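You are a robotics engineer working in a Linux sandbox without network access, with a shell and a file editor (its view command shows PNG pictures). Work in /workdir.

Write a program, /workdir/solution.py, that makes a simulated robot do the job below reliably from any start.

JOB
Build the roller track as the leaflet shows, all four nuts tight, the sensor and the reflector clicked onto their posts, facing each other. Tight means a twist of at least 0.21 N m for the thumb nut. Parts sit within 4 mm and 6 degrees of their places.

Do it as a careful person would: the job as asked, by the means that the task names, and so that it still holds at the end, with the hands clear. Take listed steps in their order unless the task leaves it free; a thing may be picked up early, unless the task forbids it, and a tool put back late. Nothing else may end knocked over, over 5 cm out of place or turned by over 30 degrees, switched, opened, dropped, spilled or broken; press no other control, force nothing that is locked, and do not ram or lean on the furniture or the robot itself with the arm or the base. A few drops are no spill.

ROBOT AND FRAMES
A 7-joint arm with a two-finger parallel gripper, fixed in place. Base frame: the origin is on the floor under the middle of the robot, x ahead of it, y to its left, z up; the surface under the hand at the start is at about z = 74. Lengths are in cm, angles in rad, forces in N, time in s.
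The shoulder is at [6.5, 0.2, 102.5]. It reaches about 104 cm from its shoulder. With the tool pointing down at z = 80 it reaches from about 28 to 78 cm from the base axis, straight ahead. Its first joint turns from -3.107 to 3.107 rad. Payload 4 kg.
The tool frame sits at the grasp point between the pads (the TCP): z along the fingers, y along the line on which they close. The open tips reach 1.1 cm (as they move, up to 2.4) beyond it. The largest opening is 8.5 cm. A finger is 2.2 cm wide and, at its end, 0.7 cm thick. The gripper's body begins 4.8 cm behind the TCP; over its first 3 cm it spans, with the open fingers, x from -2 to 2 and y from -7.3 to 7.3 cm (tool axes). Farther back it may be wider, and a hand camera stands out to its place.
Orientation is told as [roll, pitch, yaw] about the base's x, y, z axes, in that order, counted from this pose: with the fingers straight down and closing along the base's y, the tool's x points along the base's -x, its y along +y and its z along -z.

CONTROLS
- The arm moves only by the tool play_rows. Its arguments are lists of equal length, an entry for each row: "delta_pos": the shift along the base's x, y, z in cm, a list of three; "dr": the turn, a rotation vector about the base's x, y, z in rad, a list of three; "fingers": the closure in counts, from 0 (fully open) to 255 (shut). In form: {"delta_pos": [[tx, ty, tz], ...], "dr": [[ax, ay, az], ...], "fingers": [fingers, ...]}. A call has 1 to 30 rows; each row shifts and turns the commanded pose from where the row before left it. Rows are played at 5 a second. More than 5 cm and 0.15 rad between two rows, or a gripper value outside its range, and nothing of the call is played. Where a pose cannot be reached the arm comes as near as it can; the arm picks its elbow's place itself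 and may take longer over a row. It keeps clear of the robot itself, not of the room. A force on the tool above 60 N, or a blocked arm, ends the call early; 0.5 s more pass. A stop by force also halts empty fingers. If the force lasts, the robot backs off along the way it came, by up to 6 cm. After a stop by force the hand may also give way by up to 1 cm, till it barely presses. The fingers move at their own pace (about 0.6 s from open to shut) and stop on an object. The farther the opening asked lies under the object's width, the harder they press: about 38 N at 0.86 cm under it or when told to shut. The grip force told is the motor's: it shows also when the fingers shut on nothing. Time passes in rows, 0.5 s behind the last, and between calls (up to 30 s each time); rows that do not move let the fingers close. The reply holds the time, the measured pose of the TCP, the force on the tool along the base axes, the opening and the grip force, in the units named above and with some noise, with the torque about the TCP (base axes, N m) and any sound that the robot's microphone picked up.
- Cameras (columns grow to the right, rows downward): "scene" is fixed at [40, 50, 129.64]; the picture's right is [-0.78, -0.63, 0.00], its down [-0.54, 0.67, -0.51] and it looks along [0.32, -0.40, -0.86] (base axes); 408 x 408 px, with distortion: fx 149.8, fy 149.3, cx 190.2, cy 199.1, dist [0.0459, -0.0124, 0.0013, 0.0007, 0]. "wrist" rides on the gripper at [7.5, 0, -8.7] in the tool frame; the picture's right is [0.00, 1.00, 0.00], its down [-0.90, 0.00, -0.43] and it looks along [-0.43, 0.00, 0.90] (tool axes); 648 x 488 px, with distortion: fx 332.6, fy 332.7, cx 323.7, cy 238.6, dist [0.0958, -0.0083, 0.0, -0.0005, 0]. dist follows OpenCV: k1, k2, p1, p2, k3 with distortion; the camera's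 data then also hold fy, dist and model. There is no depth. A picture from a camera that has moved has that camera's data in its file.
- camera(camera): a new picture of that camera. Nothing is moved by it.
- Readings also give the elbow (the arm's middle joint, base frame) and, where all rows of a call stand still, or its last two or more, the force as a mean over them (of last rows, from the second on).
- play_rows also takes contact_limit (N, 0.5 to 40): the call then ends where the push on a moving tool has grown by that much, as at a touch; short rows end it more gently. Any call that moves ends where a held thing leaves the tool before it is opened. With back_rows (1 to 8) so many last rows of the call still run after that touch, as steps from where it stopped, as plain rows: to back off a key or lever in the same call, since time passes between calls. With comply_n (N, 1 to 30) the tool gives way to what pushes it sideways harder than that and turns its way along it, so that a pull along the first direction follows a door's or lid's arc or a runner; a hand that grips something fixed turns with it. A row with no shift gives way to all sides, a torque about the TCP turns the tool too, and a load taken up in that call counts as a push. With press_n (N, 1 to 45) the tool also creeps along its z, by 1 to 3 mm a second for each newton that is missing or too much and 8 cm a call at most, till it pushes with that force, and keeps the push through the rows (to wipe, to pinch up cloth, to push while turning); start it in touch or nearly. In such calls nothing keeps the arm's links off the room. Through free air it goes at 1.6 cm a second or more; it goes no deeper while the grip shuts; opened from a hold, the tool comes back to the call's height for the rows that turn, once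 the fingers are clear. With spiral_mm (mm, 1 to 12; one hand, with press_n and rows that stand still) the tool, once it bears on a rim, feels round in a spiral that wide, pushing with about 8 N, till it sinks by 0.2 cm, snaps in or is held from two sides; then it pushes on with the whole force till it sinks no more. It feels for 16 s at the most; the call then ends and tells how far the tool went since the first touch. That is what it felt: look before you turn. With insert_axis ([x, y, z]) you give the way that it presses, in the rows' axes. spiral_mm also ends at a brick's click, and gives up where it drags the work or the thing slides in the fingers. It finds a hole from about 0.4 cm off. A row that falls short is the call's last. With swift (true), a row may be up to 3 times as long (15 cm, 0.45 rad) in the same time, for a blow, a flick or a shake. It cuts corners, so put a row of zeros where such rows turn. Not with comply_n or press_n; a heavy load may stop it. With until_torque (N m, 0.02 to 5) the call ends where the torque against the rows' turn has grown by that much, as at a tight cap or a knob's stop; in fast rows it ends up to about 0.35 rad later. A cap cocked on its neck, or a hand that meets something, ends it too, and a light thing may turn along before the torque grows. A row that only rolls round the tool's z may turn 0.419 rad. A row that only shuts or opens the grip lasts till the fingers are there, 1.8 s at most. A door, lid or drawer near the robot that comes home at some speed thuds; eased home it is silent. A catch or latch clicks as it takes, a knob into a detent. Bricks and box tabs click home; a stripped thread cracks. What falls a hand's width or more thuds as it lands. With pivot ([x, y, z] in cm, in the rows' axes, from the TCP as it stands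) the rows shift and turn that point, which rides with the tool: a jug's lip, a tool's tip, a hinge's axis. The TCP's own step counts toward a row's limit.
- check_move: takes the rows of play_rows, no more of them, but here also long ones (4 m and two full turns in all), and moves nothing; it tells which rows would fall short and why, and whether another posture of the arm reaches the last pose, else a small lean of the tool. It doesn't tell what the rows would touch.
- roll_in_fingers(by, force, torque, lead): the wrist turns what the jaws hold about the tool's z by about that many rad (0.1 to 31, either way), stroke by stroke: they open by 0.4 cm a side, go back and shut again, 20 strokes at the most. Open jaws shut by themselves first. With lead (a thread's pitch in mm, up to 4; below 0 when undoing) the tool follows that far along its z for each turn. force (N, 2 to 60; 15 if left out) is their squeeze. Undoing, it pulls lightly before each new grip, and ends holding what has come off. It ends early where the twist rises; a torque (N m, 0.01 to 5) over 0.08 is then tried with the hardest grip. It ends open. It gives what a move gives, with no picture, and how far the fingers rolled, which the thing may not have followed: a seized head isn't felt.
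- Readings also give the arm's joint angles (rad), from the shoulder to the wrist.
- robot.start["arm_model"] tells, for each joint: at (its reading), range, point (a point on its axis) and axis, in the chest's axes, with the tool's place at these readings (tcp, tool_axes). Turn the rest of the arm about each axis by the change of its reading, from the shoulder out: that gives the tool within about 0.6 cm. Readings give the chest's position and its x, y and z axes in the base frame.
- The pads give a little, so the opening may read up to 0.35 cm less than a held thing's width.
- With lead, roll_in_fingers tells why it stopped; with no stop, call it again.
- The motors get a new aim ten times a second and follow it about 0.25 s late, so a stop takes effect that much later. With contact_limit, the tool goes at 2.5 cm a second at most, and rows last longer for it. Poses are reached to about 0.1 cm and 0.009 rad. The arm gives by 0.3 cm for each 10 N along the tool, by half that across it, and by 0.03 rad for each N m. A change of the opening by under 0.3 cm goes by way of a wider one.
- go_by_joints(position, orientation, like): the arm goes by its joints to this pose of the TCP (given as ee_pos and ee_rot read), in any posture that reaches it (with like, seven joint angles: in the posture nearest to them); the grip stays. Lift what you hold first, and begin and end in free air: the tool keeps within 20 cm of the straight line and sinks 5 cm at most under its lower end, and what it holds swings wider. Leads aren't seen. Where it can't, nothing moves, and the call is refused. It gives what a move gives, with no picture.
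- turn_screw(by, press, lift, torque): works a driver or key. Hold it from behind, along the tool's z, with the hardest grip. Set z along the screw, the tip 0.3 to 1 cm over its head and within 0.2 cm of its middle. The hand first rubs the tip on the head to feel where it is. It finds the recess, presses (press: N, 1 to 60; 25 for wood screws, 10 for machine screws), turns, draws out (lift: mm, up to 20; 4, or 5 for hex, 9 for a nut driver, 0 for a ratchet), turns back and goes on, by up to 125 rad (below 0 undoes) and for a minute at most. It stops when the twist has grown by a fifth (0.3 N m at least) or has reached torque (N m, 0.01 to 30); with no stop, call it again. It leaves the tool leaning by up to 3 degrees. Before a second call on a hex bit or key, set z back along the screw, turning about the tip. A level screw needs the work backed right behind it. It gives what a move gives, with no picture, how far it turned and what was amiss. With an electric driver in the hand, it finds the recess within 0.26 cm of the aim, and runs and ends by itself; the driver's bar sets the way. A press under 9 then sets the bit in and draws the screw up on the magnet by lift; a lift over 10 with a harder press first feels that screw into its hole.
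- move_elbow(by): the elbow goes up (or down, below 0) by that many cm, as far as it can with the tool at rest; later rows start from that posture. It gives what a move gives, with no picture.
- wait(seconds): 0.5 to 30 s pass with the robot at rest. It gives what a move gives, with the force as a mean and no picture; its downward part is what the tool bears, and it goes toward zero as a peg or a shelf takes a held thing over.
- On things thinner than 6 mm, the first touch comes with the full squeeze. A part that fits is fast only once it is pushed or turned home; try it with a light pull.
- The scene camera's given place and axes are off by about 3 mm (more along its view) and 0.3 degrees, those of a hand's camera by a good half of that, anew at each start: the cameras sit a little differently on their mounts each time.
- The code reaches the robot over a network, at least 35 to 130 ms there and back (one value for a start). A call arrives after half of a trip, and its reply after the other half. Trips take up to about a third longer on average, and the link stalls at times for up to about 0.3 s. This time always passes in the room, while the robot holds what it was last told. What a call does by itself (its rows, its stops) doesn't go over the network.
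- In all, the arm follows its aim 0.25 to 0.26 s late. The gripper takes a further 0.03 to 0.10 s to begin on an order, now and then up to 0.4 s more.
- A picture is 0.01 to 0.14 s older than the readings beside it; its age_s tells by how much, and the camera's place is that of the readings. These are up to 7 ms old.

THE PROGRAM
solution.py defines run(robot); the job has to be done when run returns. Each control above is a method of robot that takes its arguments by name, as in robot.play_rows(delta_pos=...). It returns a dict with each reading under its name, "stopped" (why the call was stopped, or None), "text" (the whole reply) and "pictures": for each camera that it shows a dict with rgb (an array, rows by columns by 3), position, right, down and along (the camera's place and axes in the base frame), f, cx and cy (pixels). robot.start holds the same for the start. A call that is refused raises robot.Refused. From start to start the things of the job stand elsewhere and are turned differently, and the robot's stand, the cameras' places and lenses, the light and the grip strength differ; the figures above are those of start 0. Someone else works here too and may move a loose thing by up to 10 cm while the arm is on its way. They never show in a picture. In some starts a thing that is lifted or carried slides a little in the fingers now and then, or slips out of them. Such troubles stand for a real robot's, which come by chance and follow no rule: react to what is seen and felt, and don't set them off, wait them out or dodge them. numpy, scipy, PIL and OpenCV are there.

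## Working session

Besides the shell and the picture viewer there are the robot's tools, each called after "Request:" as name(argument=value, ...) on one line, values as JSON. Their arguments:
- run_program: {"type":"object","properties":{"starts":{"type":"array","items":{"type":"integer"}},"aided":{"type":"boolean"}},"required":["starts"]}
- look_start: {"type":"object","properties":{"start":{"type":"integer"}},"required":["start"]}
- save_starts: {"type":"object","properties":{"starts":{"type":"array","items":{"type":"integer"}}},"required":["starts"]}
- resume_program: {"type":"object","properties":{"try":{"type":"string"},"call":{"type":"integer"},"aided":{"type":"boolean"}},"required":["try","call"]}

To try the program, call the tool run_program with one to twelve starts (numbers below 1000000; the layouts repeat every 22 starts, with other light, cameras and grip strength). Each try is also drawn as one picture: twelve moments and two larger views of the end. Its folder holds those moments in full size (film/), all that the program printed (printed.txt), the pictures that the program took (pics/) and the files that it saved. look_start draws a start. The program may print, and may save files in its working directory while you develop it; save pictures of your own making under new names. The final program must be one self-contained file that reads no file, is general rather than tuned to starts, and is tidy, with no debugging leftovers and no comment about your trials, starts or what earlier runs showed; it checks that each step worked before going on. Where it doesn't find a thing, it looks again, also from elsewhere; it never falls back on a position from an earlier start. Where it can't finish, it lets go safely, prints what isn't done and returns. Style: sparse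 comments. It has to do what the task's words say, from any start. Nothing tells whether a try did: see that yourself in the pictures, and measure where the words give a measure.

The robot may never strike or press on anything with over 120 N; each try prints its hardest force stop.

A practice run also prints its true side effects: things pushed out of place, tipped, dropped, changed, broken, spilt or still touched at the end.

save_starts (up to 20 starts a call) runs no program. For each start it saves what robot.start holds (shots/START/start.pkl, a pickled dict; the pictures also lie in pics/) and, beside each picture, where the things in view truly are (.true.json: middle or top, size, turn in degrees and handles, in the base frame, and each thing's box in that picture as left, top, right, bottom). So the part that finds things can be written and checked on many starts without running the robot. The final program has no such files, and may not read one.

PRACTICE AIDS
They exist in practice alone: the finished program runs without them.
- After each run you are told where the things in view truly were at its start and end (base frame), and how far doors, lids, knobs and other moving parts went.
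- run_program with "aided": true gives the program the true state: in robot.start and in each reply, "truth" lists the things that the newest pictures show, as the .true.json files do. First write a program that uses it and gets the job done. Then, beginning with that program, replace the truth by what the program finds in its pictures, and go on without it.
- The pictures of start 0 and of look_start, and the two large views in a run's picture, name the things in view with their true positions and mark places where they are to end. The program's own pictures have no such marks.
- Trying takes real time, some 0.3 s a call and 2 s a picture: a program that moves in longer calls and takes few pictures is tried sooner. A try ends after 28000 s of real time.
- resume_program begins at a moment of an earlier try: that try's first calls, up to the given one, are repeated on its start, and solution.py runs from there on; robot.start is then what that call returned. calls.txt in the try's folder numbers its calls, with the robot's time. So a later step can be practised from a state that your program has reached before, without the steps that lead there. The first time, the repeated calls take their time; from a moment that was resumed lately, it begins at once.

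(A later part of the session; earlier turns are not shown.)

View /workdir/view/miss201_sheet.png

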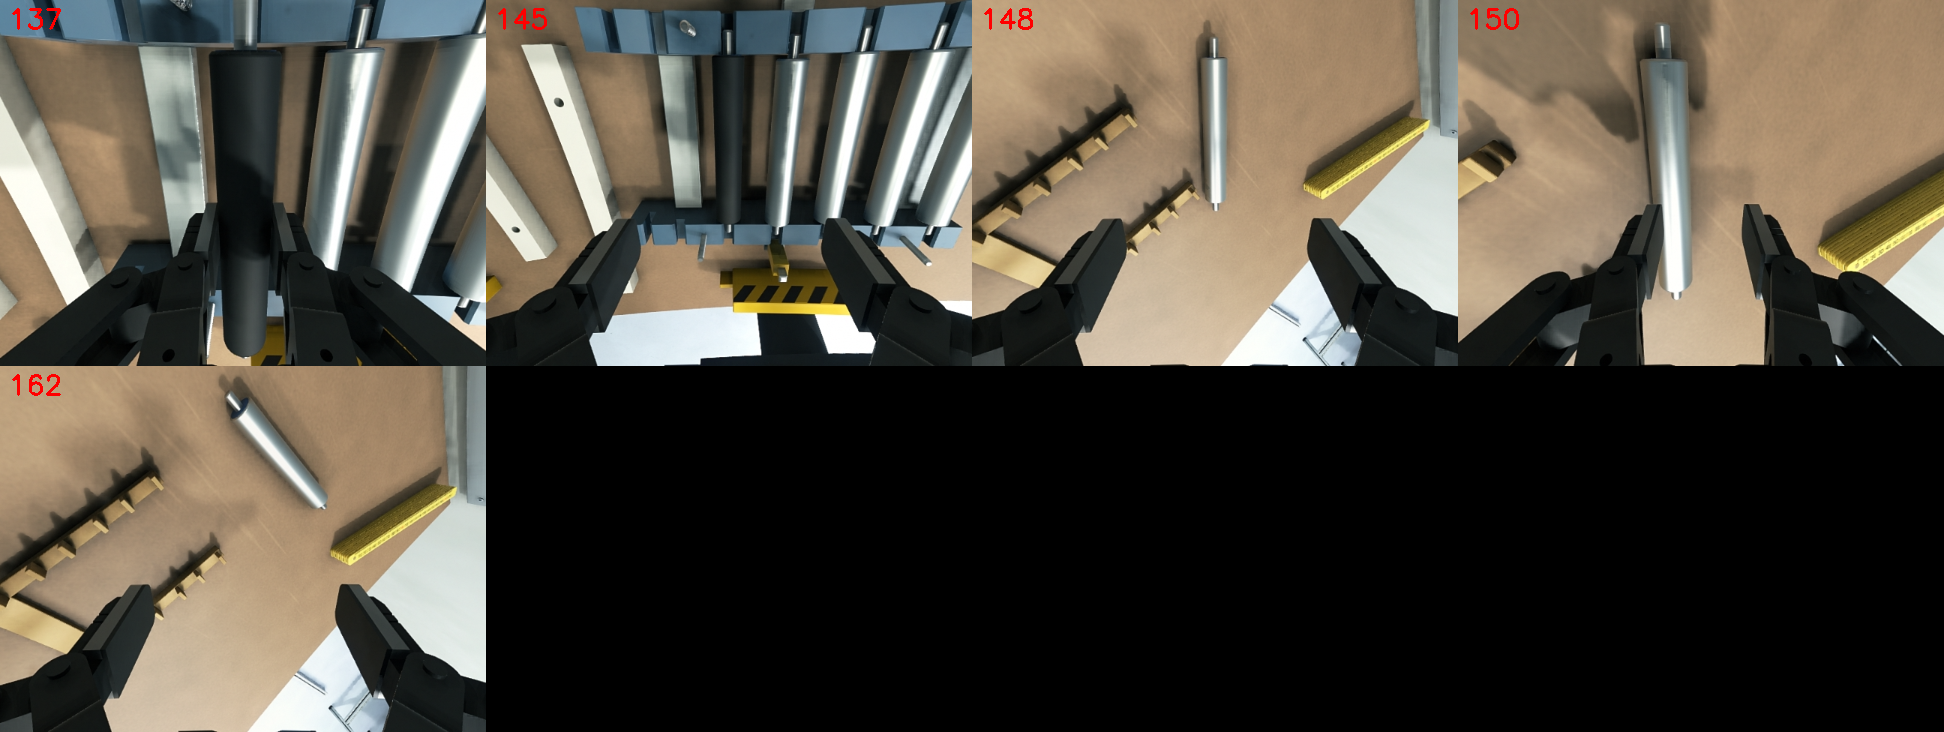

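```bash
cd /workdir && ls runs/034_start201 runs/034_start201/film; ls runs/034_start201/pics | grep png | head -60 | tr '\n' ' '; python3 - <<'E'
import cv2,glob,numpy as np,os
fs=sorted(glob.glob('runs/034_start201/film/*.png'))+sorted(glob.glob('runs/034_start201/film/*.jpg'))
print(fs)
fs=sorted(f for f in glob.glob('runs/034_start201/pics/*_wrist.png') if int(os.path.basename(f)[:3])<=131)
print(len(fs))
ims=[]
for f in fs:
    im=cv2.imread(f); im=cv2.resize(im,(280,211)); cv2.putText(im,os.path.basename(f)[:3],(6,22),0,0.7,(0,0,255),2); ims.append(im)
while len(ims)%7: ims.append(np.zeros_like(ims[0]))
cv2.imwrite('view/miss201_before.png',np.vstack([np.hstack(ims[i:i+7]) for i in range(0,len(ims),7)]))
E
```

```text
runs/034_start201:
calls.txt
film
film.png
pics
printed.txt
solution.py

runs/034_start201/film:
00_0s.png
01_41s.png
02_69s.png
03_83s.png
04_131s.png
05_159s.png
06_188s.png
07_225s.png
08_272s.png
09_306s.png
10_363s.png
11_418s.png
000_scene.png 000_wrist.png 004_wrist.png 007_wrist.png 009_wrist.png 012_wrist.png 014_wrist.png 017_wrist.png 019_wrist.png 022_wrist.png 024_wrist.png 027_wrist.png 029_wrist.png 032_wrist.png 034_wrist.png 037_wrist.png 039_wrist.png 042_wrist.png 044_wrist.png 053_wrist.png 064_wrist.png 067_wrist.png 069_wrist.png 077_wrist.png 084_wrist.png 086_wrist.png 088_wrist.png 096_wrist.png 104_wrist.png 106_wrist.png 108_wrist.png 114_wrist.png 126_wrist.png 129_wrist.png 131_wrist.png 137_wrist.png 145_wrist.png 148_wrist.png 150_wrist.png 162_wrist.png 164_wrist.png 166_wrist.png 169_wrist.png 173_wrist.png 176_wrist.png 178_wrist.png 180_wrist.png 182_wrist.png 186_wrist.png 189_wrist.png 194_wrist.png 196_wrist.png 198_wrist.png 200_wrist.png 202_wrist.png 206_wrist.png 209_wrist.png ['runs/034_start201/film/00_0s.png',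 'runs/034_start201/film/01_41s.png', 'runs/034_start201/film/02_69s.png', 'runs/034_start201/film/03_83s.png', 'runs/034_start201/film/04_131s.png', 'runs/034_start201/film/05_159s.png', 'runs/034_start201/film/06_188s.png', 'runs/034_start201/film/07_225s.png', 'runs/034_start201/film/08_272s.png', 'runs/034_start201/film/09_306s.png', 'runs/034_start201/film/10_363s.png', 'runs/034_start201/film/11_418s.png']
34
```

View /workdir/view/miss201_before.png

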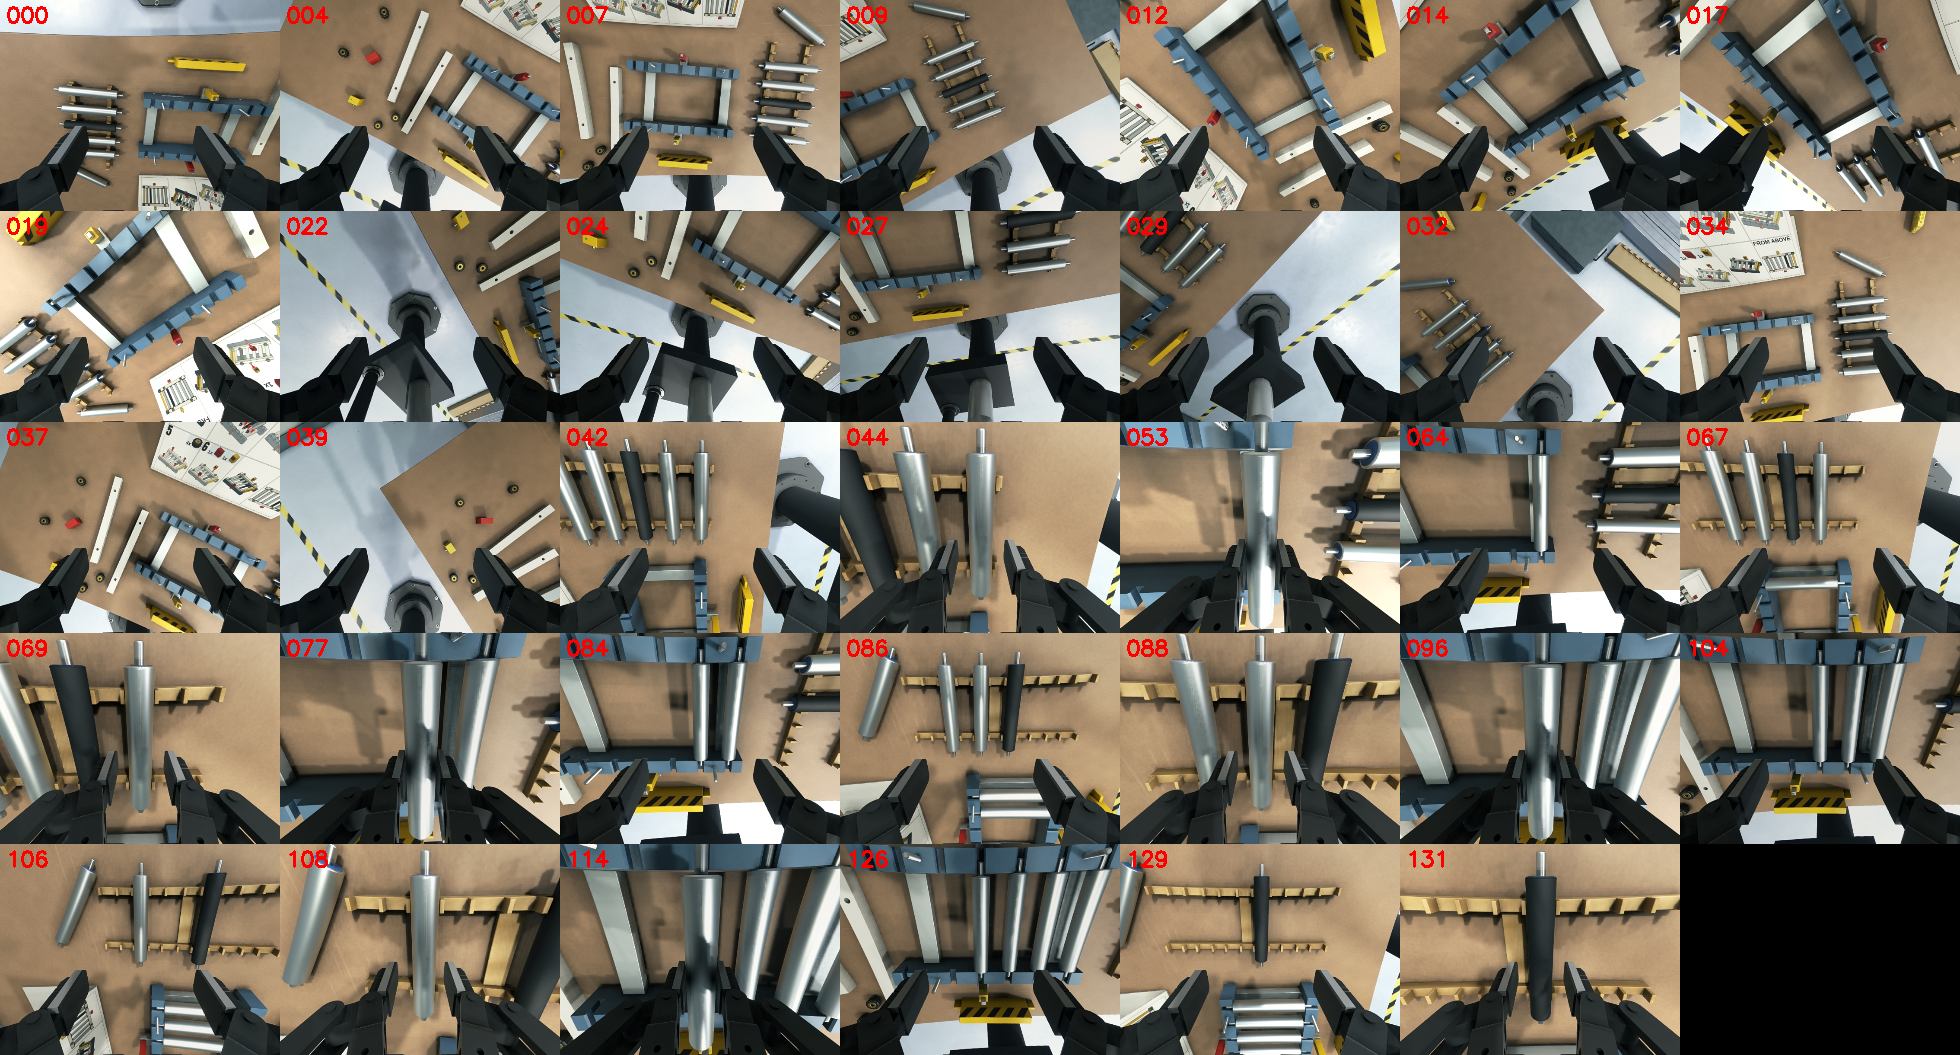

